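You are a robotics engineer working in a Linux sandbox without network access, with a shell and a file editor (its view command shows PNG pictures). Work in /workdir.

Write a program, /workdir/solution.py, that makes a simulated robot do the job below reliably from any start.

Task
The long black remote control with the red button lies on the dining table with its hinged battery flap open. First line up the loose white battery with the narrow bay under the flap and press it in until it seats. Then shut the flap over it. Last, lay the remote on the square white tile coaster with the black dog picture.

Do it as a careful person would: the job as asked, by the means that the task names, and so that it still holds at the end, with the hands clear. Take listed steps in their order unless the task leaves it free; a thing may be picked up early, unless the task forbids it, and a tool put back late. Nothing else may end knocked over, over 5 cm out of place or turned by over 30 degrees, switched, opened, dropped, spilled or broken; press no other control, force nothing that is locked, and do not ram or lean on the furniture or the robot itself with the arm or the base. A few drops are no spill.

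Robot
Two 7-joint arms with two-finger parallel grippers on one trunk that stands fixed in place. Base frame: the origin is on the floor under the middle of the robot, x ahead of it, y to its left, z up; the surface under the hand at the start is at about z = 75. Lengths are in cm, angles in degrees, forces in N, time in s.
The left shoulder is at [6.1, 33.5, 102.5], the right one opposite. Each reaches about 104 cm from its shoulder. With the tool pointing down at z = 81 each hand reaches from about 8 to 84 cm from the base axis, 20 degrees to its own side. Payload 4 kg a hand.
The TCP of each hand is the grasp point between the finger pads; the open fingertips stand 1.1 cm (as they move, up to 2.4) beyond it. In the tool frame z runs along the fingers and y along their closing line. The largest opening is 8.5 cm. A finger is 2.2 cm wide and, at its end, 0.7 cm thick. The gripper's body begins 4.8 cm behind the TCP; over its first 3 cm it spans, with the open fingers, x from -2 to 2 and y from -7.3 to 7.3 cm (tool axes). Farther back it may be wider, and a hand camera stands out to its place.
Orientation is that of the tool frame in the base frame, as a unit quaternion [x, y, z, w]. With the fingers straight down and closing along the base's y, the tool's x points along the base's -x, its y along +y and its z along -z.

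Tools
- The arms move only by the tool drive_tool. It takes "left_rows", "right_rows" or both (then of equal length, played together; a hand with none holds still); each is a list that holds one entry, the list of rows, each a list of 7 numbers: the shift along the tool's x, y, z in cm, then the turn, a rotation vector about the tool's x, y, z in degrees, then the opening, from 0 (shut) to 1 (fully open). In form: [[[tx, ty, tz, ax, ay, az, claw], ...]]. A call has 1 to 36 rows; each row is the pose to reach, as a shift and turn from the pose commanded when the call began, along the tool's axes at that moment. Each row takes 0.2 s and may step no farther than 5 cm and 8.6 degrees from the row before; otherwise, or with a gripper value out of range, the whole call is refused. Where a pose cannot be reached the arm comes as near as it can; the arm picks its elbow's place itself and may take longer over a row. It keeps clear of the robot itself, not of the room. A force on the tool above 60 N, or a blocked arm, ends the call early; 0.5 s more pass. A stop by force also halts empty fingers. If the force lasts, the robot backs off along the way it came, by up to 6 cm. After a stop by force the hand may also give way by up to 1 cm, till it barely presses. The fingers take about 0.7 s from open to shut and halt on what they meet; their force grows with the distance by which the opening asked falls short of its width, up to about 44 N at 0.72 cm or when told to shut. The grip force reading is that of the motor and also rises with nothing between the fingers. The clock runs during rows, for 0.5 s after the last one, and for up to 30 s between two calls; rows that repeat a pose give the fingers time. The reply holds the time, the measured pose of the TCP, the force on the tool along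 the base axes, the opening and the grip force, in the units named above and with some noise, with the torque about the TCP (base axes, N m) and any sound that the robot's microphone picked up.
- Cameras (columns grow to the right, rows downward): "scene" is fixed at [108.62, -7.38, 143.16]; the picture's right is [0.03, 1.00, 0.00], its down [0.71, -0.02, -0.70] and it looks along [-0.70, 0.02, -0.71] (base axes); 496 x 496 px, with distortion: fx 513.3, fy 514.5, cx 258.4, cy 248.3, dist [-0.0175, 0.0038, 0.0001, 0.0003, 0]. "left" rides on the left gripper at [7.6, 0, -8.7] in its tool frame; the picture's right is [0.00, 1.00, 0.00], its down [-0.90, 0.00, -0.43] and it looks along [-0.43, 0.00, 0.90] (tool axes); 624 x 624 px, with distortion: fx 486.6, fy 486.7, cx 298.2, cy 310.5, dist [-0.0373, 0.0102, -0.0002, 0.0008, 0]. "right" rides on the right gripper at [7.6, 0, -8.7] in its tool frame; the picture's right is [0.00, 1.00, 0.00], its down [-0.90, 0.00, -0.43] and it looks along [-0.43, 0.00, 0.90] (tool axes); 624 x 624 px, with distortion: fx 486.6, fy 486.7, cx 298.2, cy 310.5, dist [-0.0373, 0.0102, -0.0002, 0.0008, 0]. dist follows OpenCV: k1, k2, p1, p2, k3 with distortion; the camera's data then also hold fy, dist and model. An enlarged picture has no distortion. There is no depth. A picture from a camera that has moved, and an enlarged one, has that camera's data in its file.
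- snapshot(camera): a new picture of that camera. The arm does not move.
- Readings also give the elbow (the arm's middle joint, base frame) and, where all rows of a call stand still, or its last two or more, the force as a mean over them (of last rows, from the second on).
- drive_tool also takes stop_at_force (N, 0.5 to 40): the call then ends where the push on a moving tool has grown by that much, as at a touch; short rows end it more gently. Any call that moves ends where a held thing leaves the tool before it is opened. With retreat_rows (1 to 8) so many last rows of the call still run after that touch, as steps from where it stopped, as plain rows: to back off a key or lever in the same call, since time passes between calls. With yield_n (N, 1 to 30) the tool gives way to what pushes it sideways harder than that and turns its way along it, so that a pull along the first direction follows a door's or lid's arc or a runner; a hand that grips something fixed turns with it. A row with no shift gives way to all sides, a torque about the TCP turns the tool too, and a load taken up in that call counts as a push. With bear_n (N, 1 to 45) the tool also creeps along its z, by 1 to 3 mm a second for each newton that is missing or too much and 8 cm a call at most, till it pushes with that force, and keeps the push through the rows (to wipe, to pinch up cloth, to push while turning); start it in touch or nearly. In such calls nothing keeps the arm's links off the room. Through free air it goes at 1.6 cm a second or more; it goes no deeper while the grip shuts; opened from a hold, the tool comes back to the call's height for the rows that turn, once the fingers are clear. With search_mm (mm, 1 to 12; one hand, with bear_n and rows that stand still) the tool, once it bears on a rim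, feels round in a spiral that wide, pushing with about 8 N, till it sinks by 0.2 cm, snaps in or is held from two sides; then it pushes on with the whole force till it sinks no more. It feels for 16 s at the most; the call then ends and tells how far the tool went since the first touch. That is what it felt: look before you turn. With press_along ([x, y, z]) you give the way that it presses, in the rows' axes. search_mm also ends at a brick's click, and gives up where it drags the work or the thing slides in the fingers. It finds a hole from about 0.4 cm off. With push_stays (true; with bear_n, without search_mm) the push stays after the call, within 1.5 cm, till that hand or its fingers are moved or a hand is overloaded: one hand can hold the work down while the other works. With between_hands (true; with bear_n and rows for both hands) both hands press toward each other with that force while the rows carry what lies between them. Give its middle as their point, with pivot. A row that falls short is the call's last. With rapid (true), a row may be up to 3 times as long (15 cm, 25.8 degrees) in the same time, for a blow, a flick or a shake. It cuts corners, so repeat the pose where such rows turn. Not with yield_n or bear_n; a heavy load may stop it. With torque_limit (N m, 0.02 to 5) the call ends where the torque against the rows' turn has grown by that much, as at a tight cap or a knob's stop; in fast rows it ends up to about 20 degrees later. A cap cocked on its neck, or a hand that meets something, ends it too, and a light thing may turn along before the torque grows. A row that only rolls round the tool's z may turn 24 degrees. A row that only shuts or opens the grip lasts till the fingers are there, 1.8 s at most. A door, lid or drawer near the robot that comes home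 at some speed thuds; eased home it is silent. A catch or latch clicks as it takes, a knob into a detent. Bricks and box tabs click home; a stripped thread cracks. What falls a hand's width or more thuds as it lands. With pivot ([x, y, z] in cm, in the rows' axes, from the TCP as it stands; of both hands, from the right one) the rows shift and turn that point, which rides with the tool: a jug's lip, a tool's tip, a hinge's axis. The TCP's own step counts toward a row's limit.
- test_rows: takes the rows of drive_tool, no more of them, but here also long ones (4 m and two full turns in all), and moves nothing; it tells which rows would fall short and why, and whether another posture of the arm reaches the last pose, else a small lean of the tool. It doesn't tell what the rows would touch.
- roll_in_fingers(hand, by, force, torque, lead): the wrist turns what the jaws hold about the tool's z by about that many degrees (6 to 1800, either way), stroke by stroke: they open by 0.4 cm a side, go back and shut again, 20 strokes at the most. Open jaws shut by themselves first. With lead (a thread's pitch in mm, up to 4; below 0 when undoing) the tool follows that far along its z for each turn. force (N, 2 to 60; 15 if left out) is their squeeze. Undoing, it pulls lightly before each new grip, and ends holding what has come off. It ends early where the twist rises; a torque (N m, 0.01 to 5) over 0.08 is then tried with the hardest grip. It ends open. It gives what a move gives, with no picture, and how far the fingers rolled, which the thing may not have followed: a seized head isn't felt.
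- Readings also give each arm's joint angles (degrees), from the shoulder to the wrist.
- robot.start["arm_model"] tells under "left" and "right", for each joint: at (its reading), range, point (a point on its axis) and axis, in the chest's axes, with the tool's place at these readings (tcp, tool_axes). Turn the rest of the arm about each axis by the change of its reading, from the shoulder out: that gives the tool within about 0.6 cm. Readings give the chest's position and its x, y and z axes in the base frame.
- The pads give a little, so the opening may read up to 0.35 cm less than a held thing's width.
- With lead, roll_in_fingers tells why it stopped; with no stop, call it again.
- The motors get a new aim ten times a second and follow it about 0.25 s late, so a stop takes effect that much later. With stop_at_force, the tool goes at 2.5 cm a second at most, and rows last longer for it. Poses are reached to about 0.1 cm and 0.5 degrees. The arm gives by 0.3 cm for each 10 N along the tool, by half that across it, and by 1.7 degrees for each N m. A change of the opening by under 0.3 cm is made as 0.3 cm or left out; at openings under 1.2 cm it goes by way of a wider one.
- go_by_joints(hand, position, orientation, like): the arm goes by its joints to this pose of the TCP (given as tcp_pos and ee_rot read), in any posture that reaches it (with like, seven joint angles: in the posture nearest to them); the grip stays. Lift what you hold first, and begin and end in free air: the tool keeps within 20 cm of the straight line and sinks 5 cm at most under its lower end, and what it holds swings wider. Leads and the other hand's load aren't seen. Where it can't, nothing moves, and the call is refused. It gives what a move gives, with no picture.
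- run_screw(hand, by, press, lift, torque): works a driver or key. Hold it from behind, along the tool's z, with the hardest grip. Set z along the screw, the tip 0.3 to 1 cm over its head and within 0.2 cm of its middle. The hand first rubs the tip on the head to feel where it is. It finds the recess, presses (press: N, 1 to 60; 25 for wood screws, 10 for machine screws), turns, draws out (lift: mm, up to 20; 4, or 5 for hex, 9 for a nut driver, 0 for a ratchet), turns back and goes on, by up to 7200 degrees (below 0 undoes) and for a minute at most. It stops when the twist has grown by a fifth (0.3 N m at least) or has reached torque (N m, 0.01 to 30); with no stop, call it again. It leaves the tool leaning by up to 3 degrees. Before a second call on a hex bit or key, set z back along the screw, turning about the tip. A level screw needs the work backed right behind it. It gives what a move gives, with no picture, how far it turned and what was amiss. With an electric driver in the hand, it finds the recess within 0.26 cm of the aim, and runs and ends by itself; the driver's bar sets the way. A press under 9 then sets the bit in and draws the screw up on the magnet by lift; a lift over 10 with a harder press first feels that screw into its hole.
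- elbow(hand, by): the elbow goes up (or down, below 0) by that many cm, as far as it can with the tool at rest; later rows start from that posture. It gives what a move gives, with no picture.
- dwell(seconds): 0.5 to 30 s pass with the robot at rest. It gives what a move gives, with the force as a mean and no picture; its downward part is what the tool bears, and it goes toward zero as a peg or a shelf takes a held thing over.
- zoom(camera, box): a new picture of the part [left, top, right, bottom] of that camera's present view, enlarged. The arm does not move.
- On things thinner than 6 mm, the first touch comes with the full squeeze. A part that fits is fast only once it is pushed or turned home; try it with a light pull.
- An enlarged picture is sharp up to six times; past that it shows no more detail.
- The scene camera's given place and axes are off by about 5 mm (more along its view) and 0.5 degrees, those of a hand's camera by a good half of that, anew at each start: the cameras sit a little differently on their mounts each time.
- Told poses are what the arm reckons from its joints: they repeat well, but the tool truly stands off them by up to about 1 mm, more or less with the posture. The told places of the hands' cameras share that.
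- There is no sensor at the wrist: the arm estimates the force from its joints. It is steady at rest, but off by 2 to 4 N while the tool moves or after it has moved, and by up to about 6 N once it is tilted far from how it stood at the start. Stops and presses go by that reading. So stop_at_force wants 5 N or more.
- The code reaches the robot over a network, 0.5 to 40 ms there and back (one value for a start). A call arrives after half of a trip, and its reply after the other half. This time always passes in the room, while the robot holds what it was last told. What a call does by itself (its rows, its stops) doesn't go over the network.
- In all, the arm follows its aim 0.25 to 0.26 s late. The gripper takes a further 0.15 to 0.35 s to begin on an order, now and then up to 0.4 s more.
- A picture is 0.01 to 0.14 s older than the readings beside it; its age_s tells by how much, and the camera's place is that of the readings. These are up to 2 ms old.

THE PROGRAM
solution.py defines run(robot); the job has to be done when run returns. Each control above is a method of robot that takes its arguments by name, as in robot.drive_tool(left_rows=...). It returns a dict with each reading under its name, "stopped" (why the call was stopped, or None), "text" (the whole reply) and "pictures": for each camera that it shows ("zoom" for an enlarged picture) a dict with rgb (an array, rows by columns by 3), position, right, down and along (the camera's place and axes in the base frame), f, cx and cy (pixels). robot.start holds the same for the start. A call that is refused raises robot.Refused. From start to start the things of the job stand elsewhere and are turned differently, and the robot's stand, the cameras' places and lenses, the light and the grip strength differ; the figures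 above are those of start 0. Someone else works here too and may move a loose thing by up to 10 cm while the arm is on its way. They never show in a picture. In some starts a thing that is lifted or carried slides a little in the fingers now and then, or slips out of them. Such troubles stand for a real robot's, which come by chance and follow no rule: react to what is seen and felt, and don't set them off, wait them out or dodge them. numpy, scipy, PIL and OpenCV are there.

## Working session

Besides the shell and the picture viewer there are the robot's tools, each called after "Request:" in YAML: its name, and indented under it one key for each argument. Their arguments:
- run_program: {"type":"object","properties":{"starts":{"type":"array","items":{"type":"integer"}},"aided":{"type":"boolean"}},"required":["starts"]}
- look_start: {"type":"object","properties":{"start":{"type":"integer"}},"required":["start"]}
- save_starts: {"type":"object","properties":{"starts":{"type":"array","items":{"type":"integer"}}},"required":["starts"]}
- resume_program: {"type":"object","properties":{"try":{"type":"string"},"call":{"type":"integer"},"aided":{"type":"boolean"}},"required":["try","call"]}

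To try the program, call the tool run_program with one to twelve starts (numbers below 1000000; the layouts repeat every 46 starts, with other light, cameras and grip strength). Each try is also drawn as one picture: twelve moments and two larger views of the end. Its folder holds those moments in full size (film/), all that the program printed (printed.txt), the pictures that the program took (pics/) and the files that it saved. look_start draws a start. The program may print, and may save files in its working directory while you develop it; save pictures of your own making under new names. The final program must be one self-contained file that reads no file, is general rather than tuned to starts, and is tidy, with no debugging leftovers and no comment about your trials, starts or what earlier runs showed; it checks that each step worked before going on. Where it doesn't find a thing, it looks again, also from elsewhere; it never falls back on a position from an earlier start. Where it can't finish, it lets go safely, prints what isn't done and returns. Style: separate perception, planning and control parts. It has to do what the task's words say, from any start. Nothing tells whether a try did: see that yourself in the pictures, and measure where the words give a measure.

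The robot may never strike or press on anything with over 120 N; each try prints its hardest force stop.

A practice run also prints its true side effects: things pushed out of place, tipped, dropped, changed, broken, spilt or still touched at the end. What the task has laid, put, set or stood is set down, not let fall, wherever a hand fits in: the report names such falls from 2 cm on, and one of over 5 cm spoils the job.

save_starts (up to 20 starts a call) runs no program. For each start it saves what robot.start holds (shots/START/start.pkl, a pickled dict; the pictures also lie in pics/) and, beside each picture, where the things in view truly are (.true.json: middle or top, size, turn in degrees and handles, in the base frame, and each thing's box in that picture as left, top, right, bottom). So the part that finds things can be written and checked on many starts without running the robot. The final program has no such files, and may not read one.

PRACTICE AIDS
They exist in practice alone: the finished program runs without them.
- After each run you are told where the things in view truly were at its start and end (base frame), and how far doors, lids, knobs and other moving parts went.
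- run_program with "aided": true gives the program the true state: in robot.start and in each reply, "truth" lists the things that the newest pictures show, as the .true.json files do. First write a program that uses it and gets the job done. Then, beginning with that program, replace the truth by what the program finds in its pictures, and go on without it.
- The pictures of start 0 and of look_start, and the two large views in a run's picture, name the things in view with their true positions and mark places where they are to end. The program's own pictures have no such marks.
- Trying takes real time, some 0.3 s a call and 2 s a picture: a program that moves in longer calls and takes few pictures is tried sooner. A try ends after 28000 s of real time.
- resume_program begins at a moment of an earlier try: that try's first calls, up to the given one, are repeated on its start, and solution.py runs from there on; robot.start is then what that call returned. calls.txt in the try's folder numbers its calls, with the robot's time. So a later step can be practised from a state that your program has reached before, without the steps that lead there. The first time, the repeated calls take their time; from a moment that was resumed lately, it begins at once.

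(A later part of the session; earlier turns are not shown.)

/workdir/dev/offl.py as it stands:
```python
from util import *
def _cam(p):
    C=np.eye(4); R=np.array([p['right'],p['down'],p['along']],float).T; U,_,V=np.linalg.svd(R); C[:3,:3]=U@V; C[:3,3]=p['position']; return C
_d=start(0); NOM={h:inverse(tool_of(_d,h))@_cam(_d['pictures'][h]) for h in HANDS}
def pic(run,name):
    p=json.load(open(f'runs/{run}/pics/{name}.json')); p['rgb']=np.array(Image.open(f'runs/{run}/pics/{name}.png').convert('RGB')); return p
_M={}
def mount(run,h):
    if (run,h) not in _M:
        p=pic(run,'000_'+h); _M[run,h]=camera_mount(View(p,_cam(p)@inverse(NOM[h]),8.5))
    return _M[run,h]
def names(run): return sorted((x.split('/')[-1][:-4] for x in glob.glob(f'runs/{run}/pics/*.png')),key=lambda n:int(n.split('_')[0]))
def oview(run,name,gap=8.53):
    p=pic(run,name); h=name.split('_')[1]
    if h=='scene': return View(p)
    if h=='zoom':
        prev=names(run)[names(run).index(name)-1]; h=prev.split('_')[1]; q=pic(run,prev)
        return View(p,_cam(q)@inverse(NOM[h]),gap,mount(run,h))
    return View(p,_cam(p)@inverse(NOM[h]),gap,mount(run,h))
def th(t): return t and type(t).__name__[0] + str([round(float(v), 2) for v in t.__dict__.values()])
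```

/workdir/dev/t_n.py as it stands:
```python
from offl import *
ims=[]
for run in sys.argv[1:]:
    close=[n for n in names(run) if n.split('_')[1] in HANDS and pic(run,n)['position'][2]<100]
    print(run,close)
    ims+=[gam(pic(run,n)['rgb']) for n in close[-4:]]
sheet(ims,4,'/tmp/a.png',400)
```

Request:
run_program:
  starts: [207,208,209,210,211,212,213,214,215,216,217,218]

```text
start 207: the program ran to its end; ended at 299 s after 133 calls; force stops 0; side effects: none; picture: runs/046_start207/film.png
truly, at the start (base frame, cm): remote control middle [70.2, 9.0, 76.0], turned -70.0 degrees; remote control battery flap middle [67.5, 8.0, 80.2], turned to 118.0 degrees (shut 0.0, open 125.0); tile coaster middle [60.2, -14.9, 75.4], turned -12.0 degrees; battery middle [73.1, 20.0, 75.7], turned 180.0 degrees; remote control channel down button middle [70.4, 11.0, 77.2], slid to -0.0 (shut 0.0, open 0.2); remote control channel up button middle [71.6, 7.6, 77.2], slid to -0.0 (shut 0.0, open 0.2); remote control power button middle [76.0, 11.1, 77.2], slid to -0.0 (shut 0.0, open 0.2); front charger bay middle [93.8, 21.7, 78.6], slid to -0.0 (shut 0.0, open 0.0); battery charger middle [93.0, 19.2, 76.5], turned -180.0 degrees; back charger bay middle [93.8, 17.5, 78.6], slid to -0.0 (shut 0.0, open 0.0); arc lighter middle [98.3, 30.0, 75.7], turned -90.0 degrees; candle snuffer middle [95.8, 36.0, 76.6], turned -90.0 degrees; lighter switch middle [96.2, 30.0, 76.7], slid to 0.0 (shut 0.0, open 1.0)
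truly, at the end (base frame, cm): remote control middle [60.4, -15.0, 76.8], turned 160.0 degrees; remote control battery flap middle [62.8, -8.3, 77.6], turned to -0.0 degrees (shut 0.0, open 125.0); tile coaster middle [60.2, -14.9, 75.4], turned -12.0 degrees; remote control power button middle [58.2, -20.8, 78.0], slid to -0.0 (shut 0.0, open 0.2); remote control channel down button middle [61.8, -16.4, 78.0], slid to -0.0 (shut 0.0, open 0.2); remote control channel up button middle [58.4, -15.1, 78.0], slid to -0.0 (shut 0.0, open 0.2); battery middle [62.6, -9.0, 76.9], turned 160.0 degrees
truly, parts that move: remote control battery flap turns from 0 (shut) to 125 (open) degrees: 118 at the start, -0 to 119.5 on the way, -0 at the end; remote control channel down button slides from 0 (shut) to 2 (open) mm: -0 at the start, -0 to -0 on the way, -0 at the end; remote control channel up button slides from 0 (shut) to 2 (open) mm: -0 at the start, -0 to -0 on the way, -0 at the end; remote control power button slides from 0 (shut) to 2 (open) mm: -0 at the start, -0 to -0 on the way, -0 at the end; front charger bay slides from 0 (shut) to 0 (open) mm: -0 at the start, -0 to -0 on the way, -0 at the end; back charger bay slides from 0 (shut) to 0 (open) mm: -0 at the start, -0 to -0 on the way, -0 at the end; lighter switch slides from 0 (shut) to 10 (open) mm: 0 at the start, 0 to 0 on the way, 0 at the end; battery tester test button slides from 0 (shut) to 2 (open) mm: -0 at the start, -0 to -0 on the way, -0 at the end
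Moving the remote control with the left hand.
Putting the battery into the bay with the left hand.
Shutting the flap with the left hand.
Laying the remote control on the coaster with the right hand.
Done: the battery is seated, the flap is shut and the remote control lies on the coaster.

start 208: the program ran to its end; ended at 696 s after 340 calls; force stops 0; side effects: none; picture: runs/046_start208/film.png
truly, at the start (base frame, cm): remote control middle [81.0, -3.9, 76.0], turned -107.0 degrees; remote control battery flap middle [78.2, -3.1, 80.2], turned to 118.0 degrees (shut 0.0, open 125.0); tile coaster middle [61.4, -33.9, 75.4], turned -39.0 degrees; battery middle [73.1, 20.0, 75.7], turned -180.0 degrees; remote control channel up button middle [81.2, -5.9, 77.2], slid to -0.0 (shut 0.0, open 0.2); remote control channel down button middle [82.3, -2.5, 77.2], slid to -0.0 (shut 0.0, open 0.2)
truly, at the end (base frame, cm): remote control middle [61.4, -34.3, 76.8], turned -150.0 degrees; remote control battery flap middle [57.8, -28.1, 77.6], turned to -0.0 degrees (shut 0.0, open 125.0); tile coaster middle [61.4, -33.9, 75.4], turned -39.0 degrees; remote control channel up button middle [60.2, -35.9, 78.0], slid to -0.0 (shut 0.0, open 0.2); remote control channel down button middle [63.3, -34.1, 78.0], slid to -0.0 (shut 0.0, open 0.2); remote control power button middle [64.5, -39.7, 78.0], slid to -0.0 (shut 0.0, open 0.2); battery middle [58.3, -28.7, 76.9], turned -150.0 degrees
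truly, parts that move: remote control battery flap turns from 0 (shut) to 125 (open) degrees: 118 at the start, -0 to 125 on the way, -0 at the end; remote control channel up button slides from 0 (shut) to 2 (open) mm: -0 at the start, -0 to -0 on the way, -0 at the end; remote control channel down button slides from 0 (shut) to 2 (open) mm: -0 at the start, -0 to -0 on the way, -0 at the end; front charger bay slides from 0 (shut) to 0 (open) mm: -0 at the start, -0 to -0 on the way, -0 at the end; back charger bay slides from 0 (shut) to 0 (open) mm: -0 at the start, -0 to -0 on the way, -0 at the end; lighter switch slides from 0 (shut) to 10 (open) mm: 0 at the start, 0 to 0 on the way, 0 at the end; remote control power button slides from 0 (shut) to 2 (open) mm: -0 at the start, -0 to -0 on the way, -0 at the end; battery tester test button slides from 0 (shut) to 2 (open) mm: -0 at the start, -0 to -0 on the way, -0 at the end
Moving the remote control with the left hand.
Putting the battery into the bay with the left hand.
Trouble: the thing slipped out of the fingers.
Putting the battery into the bay with the left hand.
Trouble: the thing slipped out of the fingers.
Moving the remote control with the right hand.
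Putting the battery into the bay with the right hand.
Trouble: the thing slipped out of the fingers.
Putting the battery into the bay with the right hand.
Trouble: the thing slipped out of the fingers.
Moving the remote control with the right hand.
Putting the battery into the bay with the right hand.
Shutting the flap with the right hand.
Laying the remote control on the coaster with the right hand.
Done: the battery is seated, the flap is shut and the remote control lies on the coaster.

start 209: the program ran to its end; ended at 341 s after 145 calls; force stops 0; side effects: none; picture: runs/046_start209/film.png
truly, at the start (base frame, cm): remote control middle [70.5, -0.9, 76.0], turned -125.0 degrees; remote control battery flap middle [68.1, 0.8, 80.2], turned to 118.0 degrees (shut 0.0, open 125.0); tile coaster middle [60.3, -43.3, 75.4], turned -4.0 degrees; battery middle [73.1, 15.0, 75.7], turned -180.0 degrees; remote control channel down button middle [72.2, 0.1, 77.2], slid to -0.0 (shut 0.0, open 0.2); remote control channel up button middle [70.2, -2.8, 77.2], slid to -0.0 (shut 0.0, open 0.2); remote control power button middle [75.6, -4.4, 77.2], slid to -0.0 (shut 0.0, open 0.2)
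truly, at the end (base frame, cm): remote control middle [60.4, -43.4, 76.8], turned 160.0 degrees; remote control battery flap middle [62.8, -36.7, 77.6], turned to -0.0 degrees (shut 0.0, open 125.0); tile coaster middle [60.3, -43.3, 75.4], turned -4.0 degrees; remote control channel up button middle [58.5, -43.6, 78.0], slid to -0.0 (shut 0.0, open 0.2); remote control channel down button middle [61.8, -44.8, 78.0], slid to -0.0 (shut 0.0, open 0.2); battery middle [62.6, -37.4, 76.9], turned 161.0 degrees; remote control power button middle [58.3, -49.2, 78.0], slid to -0.0 (shut 0.0, open 0.2); battery tester test button middle [84.6, 53.0, 77.2], slid to -0.0 (shut 0.0, open 0.2)
truly, parts that move: remote control battery flap turns from 0 (shut) to 125 (open) degrees: 118 at the start, -0 to 125 on the way, -0 at the end; remote control channel down button slides from 0 (shut) to 2 (open) mm: -0 at the start, -0 to -0 on the way, -0 at the end; remote control channel up button slides from 0 (shut) to 2 (open) mm: -0 at the start, -0 to -0 on the way, -0 at the end; remote control power button slides from 0 (shut) to 2 (open) mm: -0 at the start, -0 to -0 on the way, -0 at the end; battery tester test button slides from 0 (shut) to 2 (open) mm: -0 at the start, -0 to -0 on the way, -0 at the end; front charger bay slides from 0 (shut) to 0 (open) mm: -0 at the start, -0 to -0 on the way, -0 at the end; back charger bay slides from 0 (shut) to 0 (open) mm: -0 at the start, -0 to -0 on the way, -0 at the end; lighter switch slides from 0 (shut) to 10 (open) mm: 0 at the start, 0 to 0 on the way, 0 at the end
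Moving the remote control with the left hand.
Putting the battery into the bay with the left hand.
Shutting the flap with the right hand.
Laying the remote control on the coaster with the right hand.
Done: the battery is seated, the flap is shut and the remote control lies on the coaster.

start 210: the program ran to its end; ended at 398 s after 168 calls; force stops 0; side effects: none; picture: runs/046_start210/film.png
truly, at the start (base frame, cm): remote control middle [89.7, -2.2, 76.0], turned -8.0 degrees; remote control battery flap middle [89.3, -5.1, 80.2], turned to 118.0 degrees (shut 0.0, open 125.0); tile coaster middle [59.4, -31.5, 75.4], turned -88.0 degrees; battery middle [68.1, 20.0, 75.7], turned -180.0 degrees; candle lid middle [90.0, -20.0, 85.2], turned -180.0 degrees; jar candle middle [90.0, -20.0, 80.0], turned -180.0 degrees; front charger bay middle [88.8, 21.7, 78.6], slid to -0.0 (shut 0.0, open 0.0); back charger bay middle [88.8, 17.5, 78.6], slid to -0.0 (shut 0.0, open 0.0)
truly, at the end (base frame, cm): remote control middle [59.3, -31.9, 76.8], turned 170.0 degrees; remote control battery flap middle [60.6, -24.9, 77.6], turned to -0.0 degrees (shut 0.0, open 125.0); tile coaster middle [59.4, -31.5, 75.4], turned -88.0 degrees; remote control power button middle [58.2, -38.1, 78.0], slid to -0.0 (shut 0.0, open 0.2); remote control channel up button middle [57.4, -32.4, 78.0], slid to -0.0 (shut 0.0, open 0.2); remote control channel down button middle [61.0, -33.1, 78.0], slid to -0.0 (shut 0.0, open 0.2); battery middle [60.5, -25.7, 76.9], turned 170.0 degrees; candle lid middle [90.0, -20.0, 85.2], turned -180.0 degrees; battery tester middle [83.0, 58.0, 76.6], turned -90.0 degrees
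truly, parts that move: remote control battery flap turns from 0 (shut) to 125 (open) degrees: 118 at the start, -0 to 118.9 on the way, -0 at the end; front charger bay slides from 0 (shut) to 0 (open) mm: -0 at the start, -0 to -0 on the way, -0 at the end; back charger bay slides from 0 (shut) to 0 (open) mm: -0 at the start, -0 to -0 on the way, -0 at the end; lighter switch slides from 0 (shut) to 10 (open) mm: 0 at the start, 0 to 0 on the way, 0 at the end; remote control power button slides from 0 (shut) to 2 (open) mm: -0 at the start, -0 to -0 on the way, -0 at the end; remote control channel down button slides from 0 (shut) to 2 (open) mm: -0 at the start, -0 to -0 on the way, -0 at the end; remote control channel up button slides from 0 (shut) to 2 (open) mm: -0 at the start, -0 to -0 on the way, -0 at the end
Moving the remote control with the left hand.
Moving the remote control with the left hand.
Putting the battery into the bay with the left hand.
Shutting the flap with the left hand.
Laying the remote control on the coaster with the right hand.
Done: the battery is seated, the flap is shut and the remote control lies on the coaster.

start 211: the program ran to its end; ended at 380 s after 158 calls; force stops 0; side effects: none; picture: runs/046_start211/film.png
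truly, at the start (base frame, cm): remote control middle [77.2, 1.4, 76.0], turned 7.0 degrees; remote control battery flap middle [77.6, -1.5, 80.2], turned to 118.0 degrees (shut 0.0, open 125.0); tile coaster middle [64.7, -1.7, 75.4], turned -168.0 degrees; battery middle [73.1, 15.0, 75.7], turned -180.0 degrees; remote control power button middle [76.5, 7.6, 77.2], slid to -0.0 (shut 0.0, open 0.2); jar candle middle [95.0, -25.0, 80.0], turned -180.0 degrees
truly, at the end (base frame, cm): remote control middle [65.0, -1.6, 76.8], turned 170.0 degrees; remote control battery flap middle [66.3, 5.3, 77.6], turned to -0.0 degrees (shut 0.0, open 125.0); tile coaster middle [64.7, -1.7, 75.4], turned -168.0 degrees; remote control power button middle [63.9, -7.8, 78.0], slid to -0.0 (shut 0.0, open 0.2); battery tester test button middle [84.6, 53.0, 77.2], slid to -0.0 (shut 0.0, open 0.2); battery middle [66.2, 4.6, 76.9], turned 170.0 degrees
truly, parts that move: remote control battery flap turns from 0 (shut) to 125 (open) degrees: 118 at the start, -0 to 119.5 on the way, -0 at the end; remote control power button slides from 0 (shut) to 2 (open) mm: -0 at the start, -0 to -0 on the way, -0 at the end; remote control channel down button slides from 0 (shut) to 2 (open) mm: -0 at the start, -0 to -0 on the way, -0 at the end; battery tester test button slides from 0 (shut) to 2 (open) mm: -0 at the start, -0 to -0 on the way, -0 at the end; remote control channel up button slides from 0 (shut) to 2 (open) mm: -0 at the start, -0 to -0 on the way, -0 at the end; front charger bay slides from 0 (shut) to 0 (open) mm: -0 at the start, -0 to -0 on the way, -0 at the end; back charger bay slides from 0 (shut) to 0 (open) mm: -0 at the start, -0 to -0 on the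 way, -0 at the end; lighter switch slides from 0 (shut) to 10 (open) mm: 0 at the start, 0 to 0 on the way, 0 at the end
Moving the remote control with the left hand.
Putting the battery into the bay with the left hand.
Shutting the flap with the left hand.
Laying the remote control on the coaster with the right hand.
Trouble: the thing slipped out of the fingers.
Laying the remote control on the coaster with the left hand.
Done: the battery is seated, the flap is shut and the remote control lies on the coaster.

start 212: the program ran to its end; ended at 338 s after 142 calls; force stops 0; side effects: none; picture: runs/046_start212/film.png
truly, at the start (base frame, cm): remote control middle [83.7, 3.1, 76.0], turned -25.0 degrees; remote control battery flap middle [82.5, 0.5, 80.2], turned to 118.0 degrees (shut 0.0, open 125.0); tile coaster middle [62.5, 2.4, 75.4], turned 89.0 degrees; battery middle [73.1, 20.0, 75.7], turned -180.0 degrees; remote control channel down button middle [82.4, 4.6, 77.2], slid to -0.0 (shut 0.0, open 0.2)
truly, at the end (base frame, cm): remote control middle [62.2, 2.5, 76.8], turned -170.0 degrees; remote control battery flap middle [61.0, 9.5, 77.6], turned to -0.0 degrees (shut 0.0, open 125.0); tile coaster middle [62.5, 2.4, 75.4], turned 89.0 degrees; battery middle [61.2, 8.8, 76.9], turned -169.0 degrees; remote control power button middle [63.3, -3.6, 78.0], slid to -0.0 (shut 0.0, open 0.2)
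truly, parts that move: remote control battery flap turns from 0 (shut) to 125 (open) degrees: 118 at the start, -0 to 125 on the way, -0 at the end; remote control channel down button slides from 0 (shut) to 2 (open) mm: -0 at the start, -0 to -0 on the way, -0 at the end; remote control power button slides from 0 (shut) to 2 (open) mm: -0 at the start, -0 to -0 on the way, -0 at the end; remote control channel up button slides from 0 (shut) to 2 (open) mm: -0 at the start, -0 to -0 on the way, -0 at the end; front charger bay slides from 0 (shut) to 0 (open) mm: -0 at the start, -0 to -0 on the way, -0 at the end; back charger bay slides from 0 (shut) to 0 (open) mm: -0 at the start, -0 to -0 on the way, -0 at the end; lighter switch slides from 0 (shut) to 10 (open) mm: 0 at the start, 0 to 0 on the way, 0 at the end; battery tester test button slides from 0 (shut) to 2 (open) mm: -0 at the start, -0 to -0 on the way, -0 at the end
Moving the remote control with the right hand.
Putting the battery into the bay with the left hand.
Shutting the flap with the right hand.
Laying the remote control on the coaster with the right hand.
Done: the battery is seated, the flap is shut and the remote control lies on the coaster.

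start 213: the program ran to its end; ended at 298 s after 134 calls; force stops 0; side effects: none; picture: runs/046_start213/film.png
truly, at the start (base frame, cm): remote control middle [69.0, -9.7, 76.0], turned 55.0 degrees; remote control battery flap middle [71.3, -11.4, 80.2], turned to 118.0 degrees (shut 0.0, open 125.0); tile coaster middle [64.2, -33.9, 75.4], turned -157.0 degrees; remote control power button middle [63.9, -6.1, 77.2], slid to -0.0 (shut 0.0, open 0.2); battery middle [73.1, 15.0, 75.7], turned -180.0 degrees; remote control channel down button middle [67.3, -10.7, 77.2], slid to -0.0 (shut 0.0, open 0.2); remote control channel up button middle [69.4, -7.8, 77.2], slid to -0.0 (shut 0.0, open 0.2); candle lid middle [95.0, -25.0, 85.2], turned -180.0 degrees; jar candle middle [95.0, -25.0, 80.0], turned -180.0 degrees; back charger bay middle [93.8, 12.5, 78.6], slid to -0.0 (shut 0.0, open 0.0); battery charger middle [93.0, 14.2, 76.5], turned -180.0 degrees
truly, at the end (base frame, cm): remote control middle [63.9, -33.9, 76.8], turned 170.0 degrees; remote control battery flap middle [65.2, -26.9, 77.6], turned to -0.0 degrees (shut 0.0, open 125.0); tile coaster middle [64.2, -33.9, 75.4], turned -157.0 degrees; remote control channel up button middle [62.0, -34.4, 78.0], slid to -0.0 (shut 0.0, open 0.2); remote control power button middle [62.9, -40.1, 78.0], slid to -0.0 (shut 0.0, open 0.2); remote control channel down button middle [65.6, -35.1, 78.0], slid to -0.0 (shut 0.0, open 0.2); battery middle [65.1, -27.7, 76.9], turned 169.0 degrees; battery tester test button middle [84.6, 53.0, 77.2], slid to -0.0 (shut 0.0, open 0.2)
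truly, parts that move: remote control battery flap turns from 0 (shut) to 125 (open) degrees: 118 at the start, -0 to 118.3 on the way, -0 at the end; remote control power button slides from 0 (shut) to 2 (open) mm: -0 at the start, -0 to -0 on the way, -0 at the end; remote control channel down button slides from 0 (shut) to 2 (open) mm: -0 at the start, -0 to -0 on the way, -0 at the end; remote control channel up button slides from 0 (shut) to 2 (open) mm: -0 at the start, -0 to -0 on the way, -0 at the end; back charger bay slides from 0 (shut) to 0 (open) mm: -0 at the start, -0 to -0 on the way, -0 at the end; battery tester test button slides from 0 (shut) to 2 (open) mm: -0 at the start, -0 to -0 on the way, -0 at the end; front charger bay slides from 0 (shut) to 0 (open) mm: -0 at the start, -0 to -0 on the way, -0 at the end; lighter switch slides from 0 (shut) to 10 (open) mm: 0 at the start, 0 to 0 on the way, 0 at the end
Moving the remote control with the right hand.
Putting the battery into the bay with the left hand.
Shutting the flap with the right hand.
Laying the remote control on the coaster with the right hand.
Done: the battery is seated, the flap is shut and the remote control lies on the coaster.

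start 214: the program ran to its end; ended at 289 s after 131 calls; force stops 0; side effects: none; picture: runs/046_start214/film.png
truly, at the start (base frame, cm): remote control middle [70.5, 2.4, 76.0], turned 93.0 degrees; remote control battery flap middle [73.4, 2.6, 80.2], turned to 118.0 degrees (shut 0.0, open 125.0); tile coaster middle [60.2, -15.7, 75.4], turned 74.0 degrees; battery middle [73.1, 20.0, 75.7], turned -180.0 degrees; remote control power button middle [64.3, 2.1, 77.2], slid to -0.0 (shut 0.0, open 0.2); remote control channel up button middle [69.6, 4.2, 77.2], slid to -0.0 (shut 0.0, open 0.2); remote control channel down button middle [69.8, 0.6, 77.2], slid to -0.0 (shut 0.0, open 0.2); front charger bay middle [93.8, 21.7, 78.6], slid to -0.0 (shut 0.0, open 0.0); battery charger middle [93.0, 19.2, 76.5], turned -180.0 degrees; candle snuffer middle [95.8, 36.0, 76.6], turned -90.0 degrees
truly, at the end (base frame, cm): remote control middle [60.1, -15.6, 76.8], turned 170.0 degrees; remote control battery flap middle [61.4, -8.6, 77.6], turned to -0.0 degrees (shut 0.0, open 125.0); tile coaster middle [60.2, -15.7, 75.4], turned 74.0 degrees; remote control power button middle [59.0, -21.7, 78.0], slid to -0.0 (shut 0.0, open 0.2); remote control channel up button middle [58.2, -16.1, 78.0], slid to -0.0 (shut 0.0, open 0.2); remote control channel down button middle [61.8, -16.7, 78.0], slid to -0.0 (shut 0.0, open 0.2); battery middle [61.3, -9.3, 76.9], turned 170.0 degrees
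truly, parts that move: remote control battery flap turns from 0 (shut) to 125 (open) degrees: 118 at the start, -0 to 118.1 on the way, -0 at the end; remote control power button slides from 0 (shut) to 2 (open) mm: -0 at the start, -0 to -0 on the way, -0 at the end; remote control channel up button slides from 0 (shut) to 2 (open) mm: -0 at the start, -0 to -0 on the way, -0 at the end; remote control channel down button slides from 0 (shut) to 2 (open) mm: -0 at the start, -0 to -0 on the way, -0 at the end; front charger bay slides from 0 (shut) to 0 (open) mm: -0 at the start, -0 to -0 on the way, -0 at the end; back charger bay slides from 0 (shut) to 0 (open) mm: -0 at the start, -0 to -0 on the way, -0 at the end; lighter switch slides from 0 (shut) to 10 (open) mm: 0 at the start, 0 to 0 on the way, 0 at the end; battery tester test button slides from 0 (shut) to 2 (open) mm: -0 at the start, -0 to -0 on the way, -0 at the end
Moving the remote control with the right hand.
Putting the battery into the bay with the left hand.
Shutting the flap with the left hand.
Laying the remote control on the coaster with the right hand.
Done: the battery is seated, the flap is shut and the remote control lies on the coaster.

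start 215: the program ran to its end; ended at 574 s after 266 calls; force stops 0; side effects: none; picture: runs/046_start215/film.png
truly, at the start (base frame, cm): remote control middle [76.0, 2.0, 76.0], turned 39.0 degrees; remote control battery flap middle [77.8, -0.3, 80.2], turned to 118.0 degrees (shut 0.0, open 125.0); tile coaster middle [73.8, -18.1, 75.4], turned -37.0 degrees; battery middle [73.1, 15.0, 75.7], turned 180.0 degrees; remote control power button middle [72.0, 6.8, 77.2], slid to -0.0 (shut 0.0, open 0.2); remote control channel down button middle [74.0, 1.5, 77.2], slid to -0.0 (shut 0.0, open 0.2); remote control channel up button middle [76.8, 3.8, 77.2], slid to -0.0 (shut 0.0, open 0.2)
truly, at the end (base frame, cm): remote control middle [74.0, -17.9, 76.8], turned 160.0 degrees; remote control battery flap middle [76.4, -11.2, 77.6], turned to -0.0 degrees (shut 0.0, open 125.0); tile coaster middle [73.8, -18.1, 75.4], turned -37.0 degrees; remote control power button middle [71.9, -23.8, 78.0], slid to -0.0 (shut 0.0, open 0.2); remote control channel up button middle [72.0, -18.1, 78.0], slid to -0.0 (shut 0.0, open 0.2); remote control channel down button middle [75.4, -19.3, 78.0], slid to -0.0 (shut 0.0, open 0.2); battery tester test button middle [84.6, 53.0, 77.2], slid to -0.0 (shut 0.0, open 0.2); battery middle [76.2, -11.9, 76.9], turned 160.0 degrees
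truly, parts that move: remote control battery flap turns from 0 (shut) to 125 (open) degrees: 118 at the start, -0 to 121.1 on the way, -0 at the end; remote control power button slides from 0 (shut) to 2 (open) mm: -0 at the start, -0 to -0 on the way, -0 at the end; remote control channel down button slides from 0 (shut) to 2 (open) mm: -0 at the start, -0 to -0 on the way, -0 at the end; remote control channel up button slides from 0 (shut) to 2 (open) mm: -0 at the start, -0 to -0 on the way, -0 at the end; battery tester test button slides from 0 (shut) to 2 (open) mm: -0 at the start, -0 to -0 on the way, -0 at the end; front charger bay slides from 0 (shut) to 0 (open) mm: -0 at the start, -0 to -0 on the way, -0 at the end; back charger bay slides from 0 (shut) to 0 (open) mm: -0 at the start, -0 to -0 on the way, -0 at the end; lighter switch slides from 0 (shut) to 10 (open) mm: 0 at the start, 0 to 0 on the way, 0 at the end
Moving the remote control with the left hand.
Trouble: the thing slipped out of the fingers.
Moving the remote control with the left hand.
Trouble: the thing slipped out of the fingers.
Moving the remote control with the left hand.
Trouble: the thing slipped out of the fingers.
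Moving the remote control with the right hand.
Trouble: the thing slipped out of the fingers.
Moving the remote control with the right hand.
Putting the battery into the bay with the left hand.
Shutting the flap with the left hand.
Laying the remote control on the coaster with the right hand.
Trouble: the thing slipped out of the fingers.
Laying the remote control on the coaster with the right hand.
Done: the battery is seated, the flap is shut and the remote control lies on the coaster.

start 216: the program ran to its end; ended at 293 s after 134 calls; force stops 0; side effects: none; picture: runs/046_start216/film.png
truly, at the start (base frame, cm): remote control middle [79.4, -5.0, 76.0], turned 29.0 degrees; remote control battery flap middle [80.8, -7.5, 80.2], turned to 118.0 degrees (shut 0.0, open 125.0); tile coaster middle [62.3, -25.4, 75.4], turned -70.0 degrees; remote control channel down button middle [77.4, -5.1, 77.2], slid to -0.0 (shut 0.0, open 0.2); battery middle [73.1, 25.0, 75.7], turned 180.0 degrees; remote control power button middle [76.4, 0.5, 77.2], slid to -0.0 (shut 0.0, open 0.2); candle lid middle [95.0, -15.0, 85.2], turned 180.0 degrees; remote control channel up button middle [80.6, -3.3, 77.2], slid to -0.0 (shut 0.0, open 0.2)
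truly, at the end (base frame, cm): remote control middle [62.2, -25.4, 76.8], turned 150.0 degrees; remote control battery flap middle [65.8, -19.3, 77.6], turned to -0.0 degrees (shut 0.0, open 125.0); tile coaster middle [62.3, -25.4, 75.4], turned -70.0 degrees; remote control power button middle [59.1, -30.8, 78.0], slid to -0.0 (shut 0.0, open 0.2); remote control channel up button middle [60.2, -25.3, 78.0], slid to -0.0 (shut 0.0, open 0.2); remote control channel down button middle [63.4, -27.1, 78.0], slid to -0.0 (shut 0.0, open 0.2); battery middle [65.5, -20.0, 76.9], turned 150.0 degrees
truly, parts that move: remote control battery flap turns from 0 (shut) to 125 (open) degrees: 118 at the start, -0 to 118.1 on the way, -0 at the end; remote control channel down button slides from 0 (shut) to 2 (open) mm: -0 at the start, -0 to -0 on the way, -0 at the end; remote control power button slides from 0 (shut) to 2 (open) mm: -0 at the start, -0 to -0 on the way, -0 at the end; remote control channel up button slides from 0 (shut) to 2 (open) mm: -0 at the start, -0 to -0 on the way, -0 at the end; front charger bay slides from 0 (shut) to 0 (open) mm: -0 at the start, -0 to -0 on the way, -0 at the end; back charger bay slides from 0 (shut) to 0 (open) mm: -0 at the start, -0 to -0 on the way, -0 at the end; lighter switch slides from 0 (shut) to 10 (open) mm: 0 at the start, 0 to 0 on the way, 0 at the end
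Moving the remote control with the left hand.
Putting the battery into the bay with the left hand.
Shutting the flap with the left hand.
Laying the remote control on the coaster with the right hand.
Done: the battery is seated, the flap is shut and the remote control lies on the coaster.

start 217: the program ran to its end; ended at 290 s after 132 calls; force stops 0; side effects: none; picture: runs/046_start217/film.png
truly, at the start (base frame, cm): remote control middle [84.2, 0.2, 76.0], turned -95.0 degrees; remote control battery flap middle [81.3, 0.4, 80.2], turned to 118.0 degrees (shut 0.0, open 125.0); tile coaster middle [61.1, -12.1, 75.4], turned 179.0 degrees; battery middle [68.1, 20.0, 75.7], turned 180.0 degrees
truly, at the end (base frame, cm): remote control middle [61.0, -12.3, 76.8], turned 160.0 degrees; remote control battery flap middle [63.4, -5.7, 77.6], turned to -0.0 degrees (shut 0.0, open 125.0); tile coaster middle [61.1, -12.1, 75.4], turned 179.0 degrees; remote control power button middle [58.8, -18.2, 78.0], slid to -0.0 (shut 0.0, open 0.2); remote control channel down button middle [62.4, -13.7, 78.0], slid to -0.0 (shut 0.0, open 0.2); remote control channel up button middle [59.0, -12.5, 78.0], slid to -0.0 (shut 0.0, open 0.2); battery tester test button middle [79.6, 58.0, 77.2], slid to -0.0 (shut 0.0, open 0.2); battery middle [63.2, -6.4, 76.9], turned 160.0 degrees; candle lid middle [90.0, -20.0, 85.2], turned 180.0 degrees
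truly, parts that move: remote control battery flap turns from 0 (shut) to 125 (open) degrees: 118 at the start, -0 to 118.5 on the way, -0 at the end; battery tester test button slides from 0 (shut) to 2 (open) mm: -0 at the start, -0 to -0 on the way, -0 at the end; front charger bay slides from 0 (shut) to 0 (open) mm: -0 at the start, -0 to -0 on the way, -0 at the end; back charger bay slides from 0 (shut) to 0 (open) mm: -0 at the start, -0 to -0 on the way, -0 at the end; remote control channel down button slides from 0 (shut) to 2 (open) mm: -0 at the start, -0 to -0 on the way, -0 at the end; lighter switch slides from 0 (shut) to 10 (open) mm: 0 at the start, 0 to 0 on the way, 0 at the end; remote control channel up button slides from 0 (shut) to 2 (open) mm: -0 at the start, -0 to -0 on the way, -0 at the end; remote control power button slides from 0 (shut) to 2 (open) mm: -0 at the start, -0 to -0 on the way, -0 at the end
Moving the remote control with the left hand.
Putting the battery into the bay with the left hand.
Shutting the flap with the left hand.
Laying the remote control on the coaster with the right hand.
Done: the battery is seated, the flap is shut and the remote control lies on the coaster.

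start 218: the program ran to its end; ended at 353 s after 157 calls; force stops 0; side effects: none; picture: runs/046_start218/film.png
truly, at the start (base frame, cm): remote control middle [89.6, -6.7, 76.0], turned 70.0 degrees; remote control battery flap middle [92.3, -7.7, 80.2], turned to 118.0 degrees (shut 0.0, open 125.0); tile coaster middle [56.6, -21.7, 75.4], turned -43.0 degrees; battery middle [68.1, 20.0, 75.7], turned -180.0 degrees; candle lid middle [90.0, -20.0, 85.2], turned -180.0 degrees; front charger bay middle [88.8, 21.7, 78.6], slid to -0.0 (shut 0.0, open 0.0); back charger bay middle [88.8, 17.5, 78.6], slid to -0.0 (shut 0.0, open 0.0); battery charger middle [88.0, 19.2, 76.5], turned -180.0 degrees
truly, at the end (base frame, cm): remote control middle [56.7, -21.9, 76.8], turned 170.0 degrees; remote control battery flap middle [58.0, -15.0, 77.6], turned to -0.0 degrees (shut 0.0, open 125.0); tile coaster middle [56.6, -21.7, 75.4], turned -43.0 degrees; remote control power button middle [55.6, -28.1, 78.0], slid to -0.0 (shut 0.0, open 0.2); remote control channel down button middle [58.3, -23.1, 78.0], slid to -0.0 (shut 0.0, open 0.2); remote control channel up button middle [54.8, -22.5, 78.0], slid to -0.0 (shut 0.0, open 0.2); battery middle [57.9, -15.7, 76.9], turned 170.0 degrees; battery tester test button middle [79.6, 58.0, 77.2], slid to -0.0 (shut 0.0, open 0.2); candle lid middle [90.0, -20.0, 85.2], turned -180.0 degrees
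truly, parts that move: remote control battery flap turns from 0 (shut) to 125 (open) degrees: 118 at the start, -0 to 118.2 on the way, -0 at the end; front charger bay slides from 0 (shut) to 0 (open) mm: -0 at the start, -0 to -0 on the way, -0 at the end; back charger bay slides from 0 (shut) to 0 (open) mm: -0 at the start, -0 to -0 on the way, -0 at the end; battery tester test button slides from 0 (shut) to 2 (open) mm: -0 at the start, -0 to -0 on the way, -0 at the end; lighter switch slides from 0 (shut) to 10 (open) mm: 0 at the start, 0 to 0 on the way, 0 at the end; remote control power button slides from 0 (shut) to 2 (open) mm: -0 at the start, -0 to -0 on the way, -0 at the end; remote control channel up button slides from 0 (shut) to 2 (open) mm: -0 at the start, -0 to -0 on the way, -0 at the end; remote control channel down button slides from 0 (shut) to 2 (open) mm: -0 at the start, -0 to -0 on the way, -0 at the end
Moving the remote control with the right hand.
Putting the battery into the bay with the left hand.
Shutting the flap with the left hand.
Laying the remote control on the coaster with the right hand.
Trouble: the thing slipped out of the fingers.
Laying the remote control on the coaster with the right hand.
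Done: the battery is seated, the flap is shut and the remote control lies on the coaster.
```

```bash
cd /workdir; PYTHONPATH=dev:$PYTHONPATH python3 dev/t_n.py 045_start203 046_start208; ls -d runs/04[3-6]_start* | wc -l; echo done: $(grep -l "^Done" runs/04[3-6]_start*/printed.txt | wc -l); echo tries with slips: $(grep -l slipped runs/04[3-6]_start*/printed.txt | wc -l); cat runs/04[3-6]_start*/printed.txt | grep Trouble | sort | uniq -c; md5sum solution.py runs/04[3-6]_start*/solution.py | cut -c1-32 | sort | uniq -c; grep -nE "open\(|pickle|truth|import os|time\.sleep" solution.py; awk 'length>120' solution.py | wc -l
```

```text
045_start203 ['023_left', '033_left', '035_left', '070_left', '072_left', '082_left', '084_left', '112_left', '138_right', '141_right']
046_start208 ['022_left', '034_left', '036_left', '072_left', '074_left', '105_left', '114_left', '117_left', '152_right', '161_right', '163_right', '189_right', '191_right', '219_right', '227_right', '229_right', '262_right', '270_right', '272_right', '298_right', '300_right', '309_right', '311_right', '334_right', '357_right', '359_right']
48
done: 48
tries with slips: 13
     25 Trouble: the thing slipped out of the fingers.
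     49 042a8bbff5b35147db2bfadb1384e4db
0
```

View /tmp/a.png

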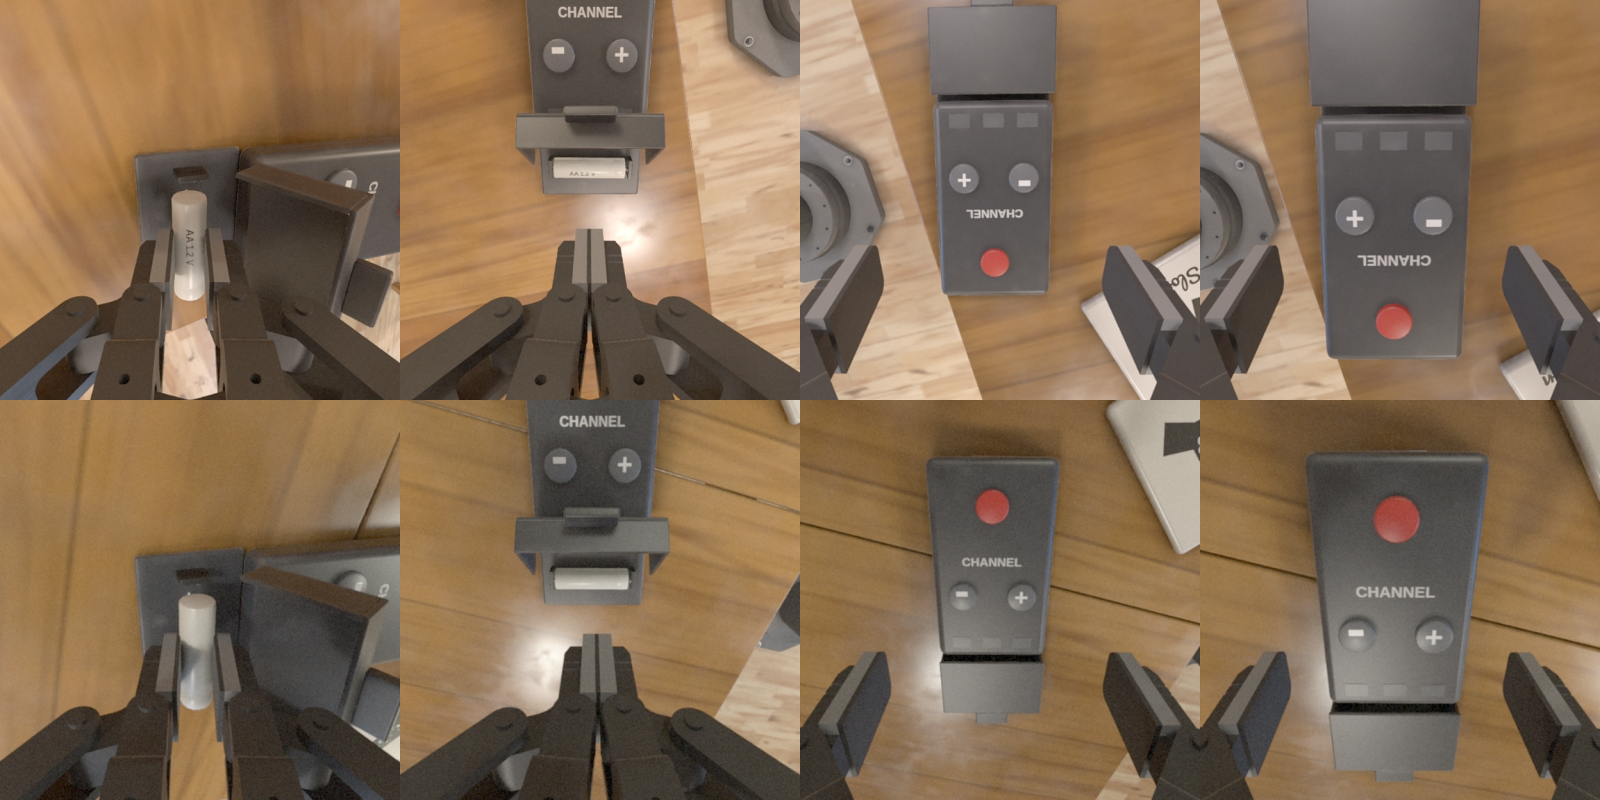

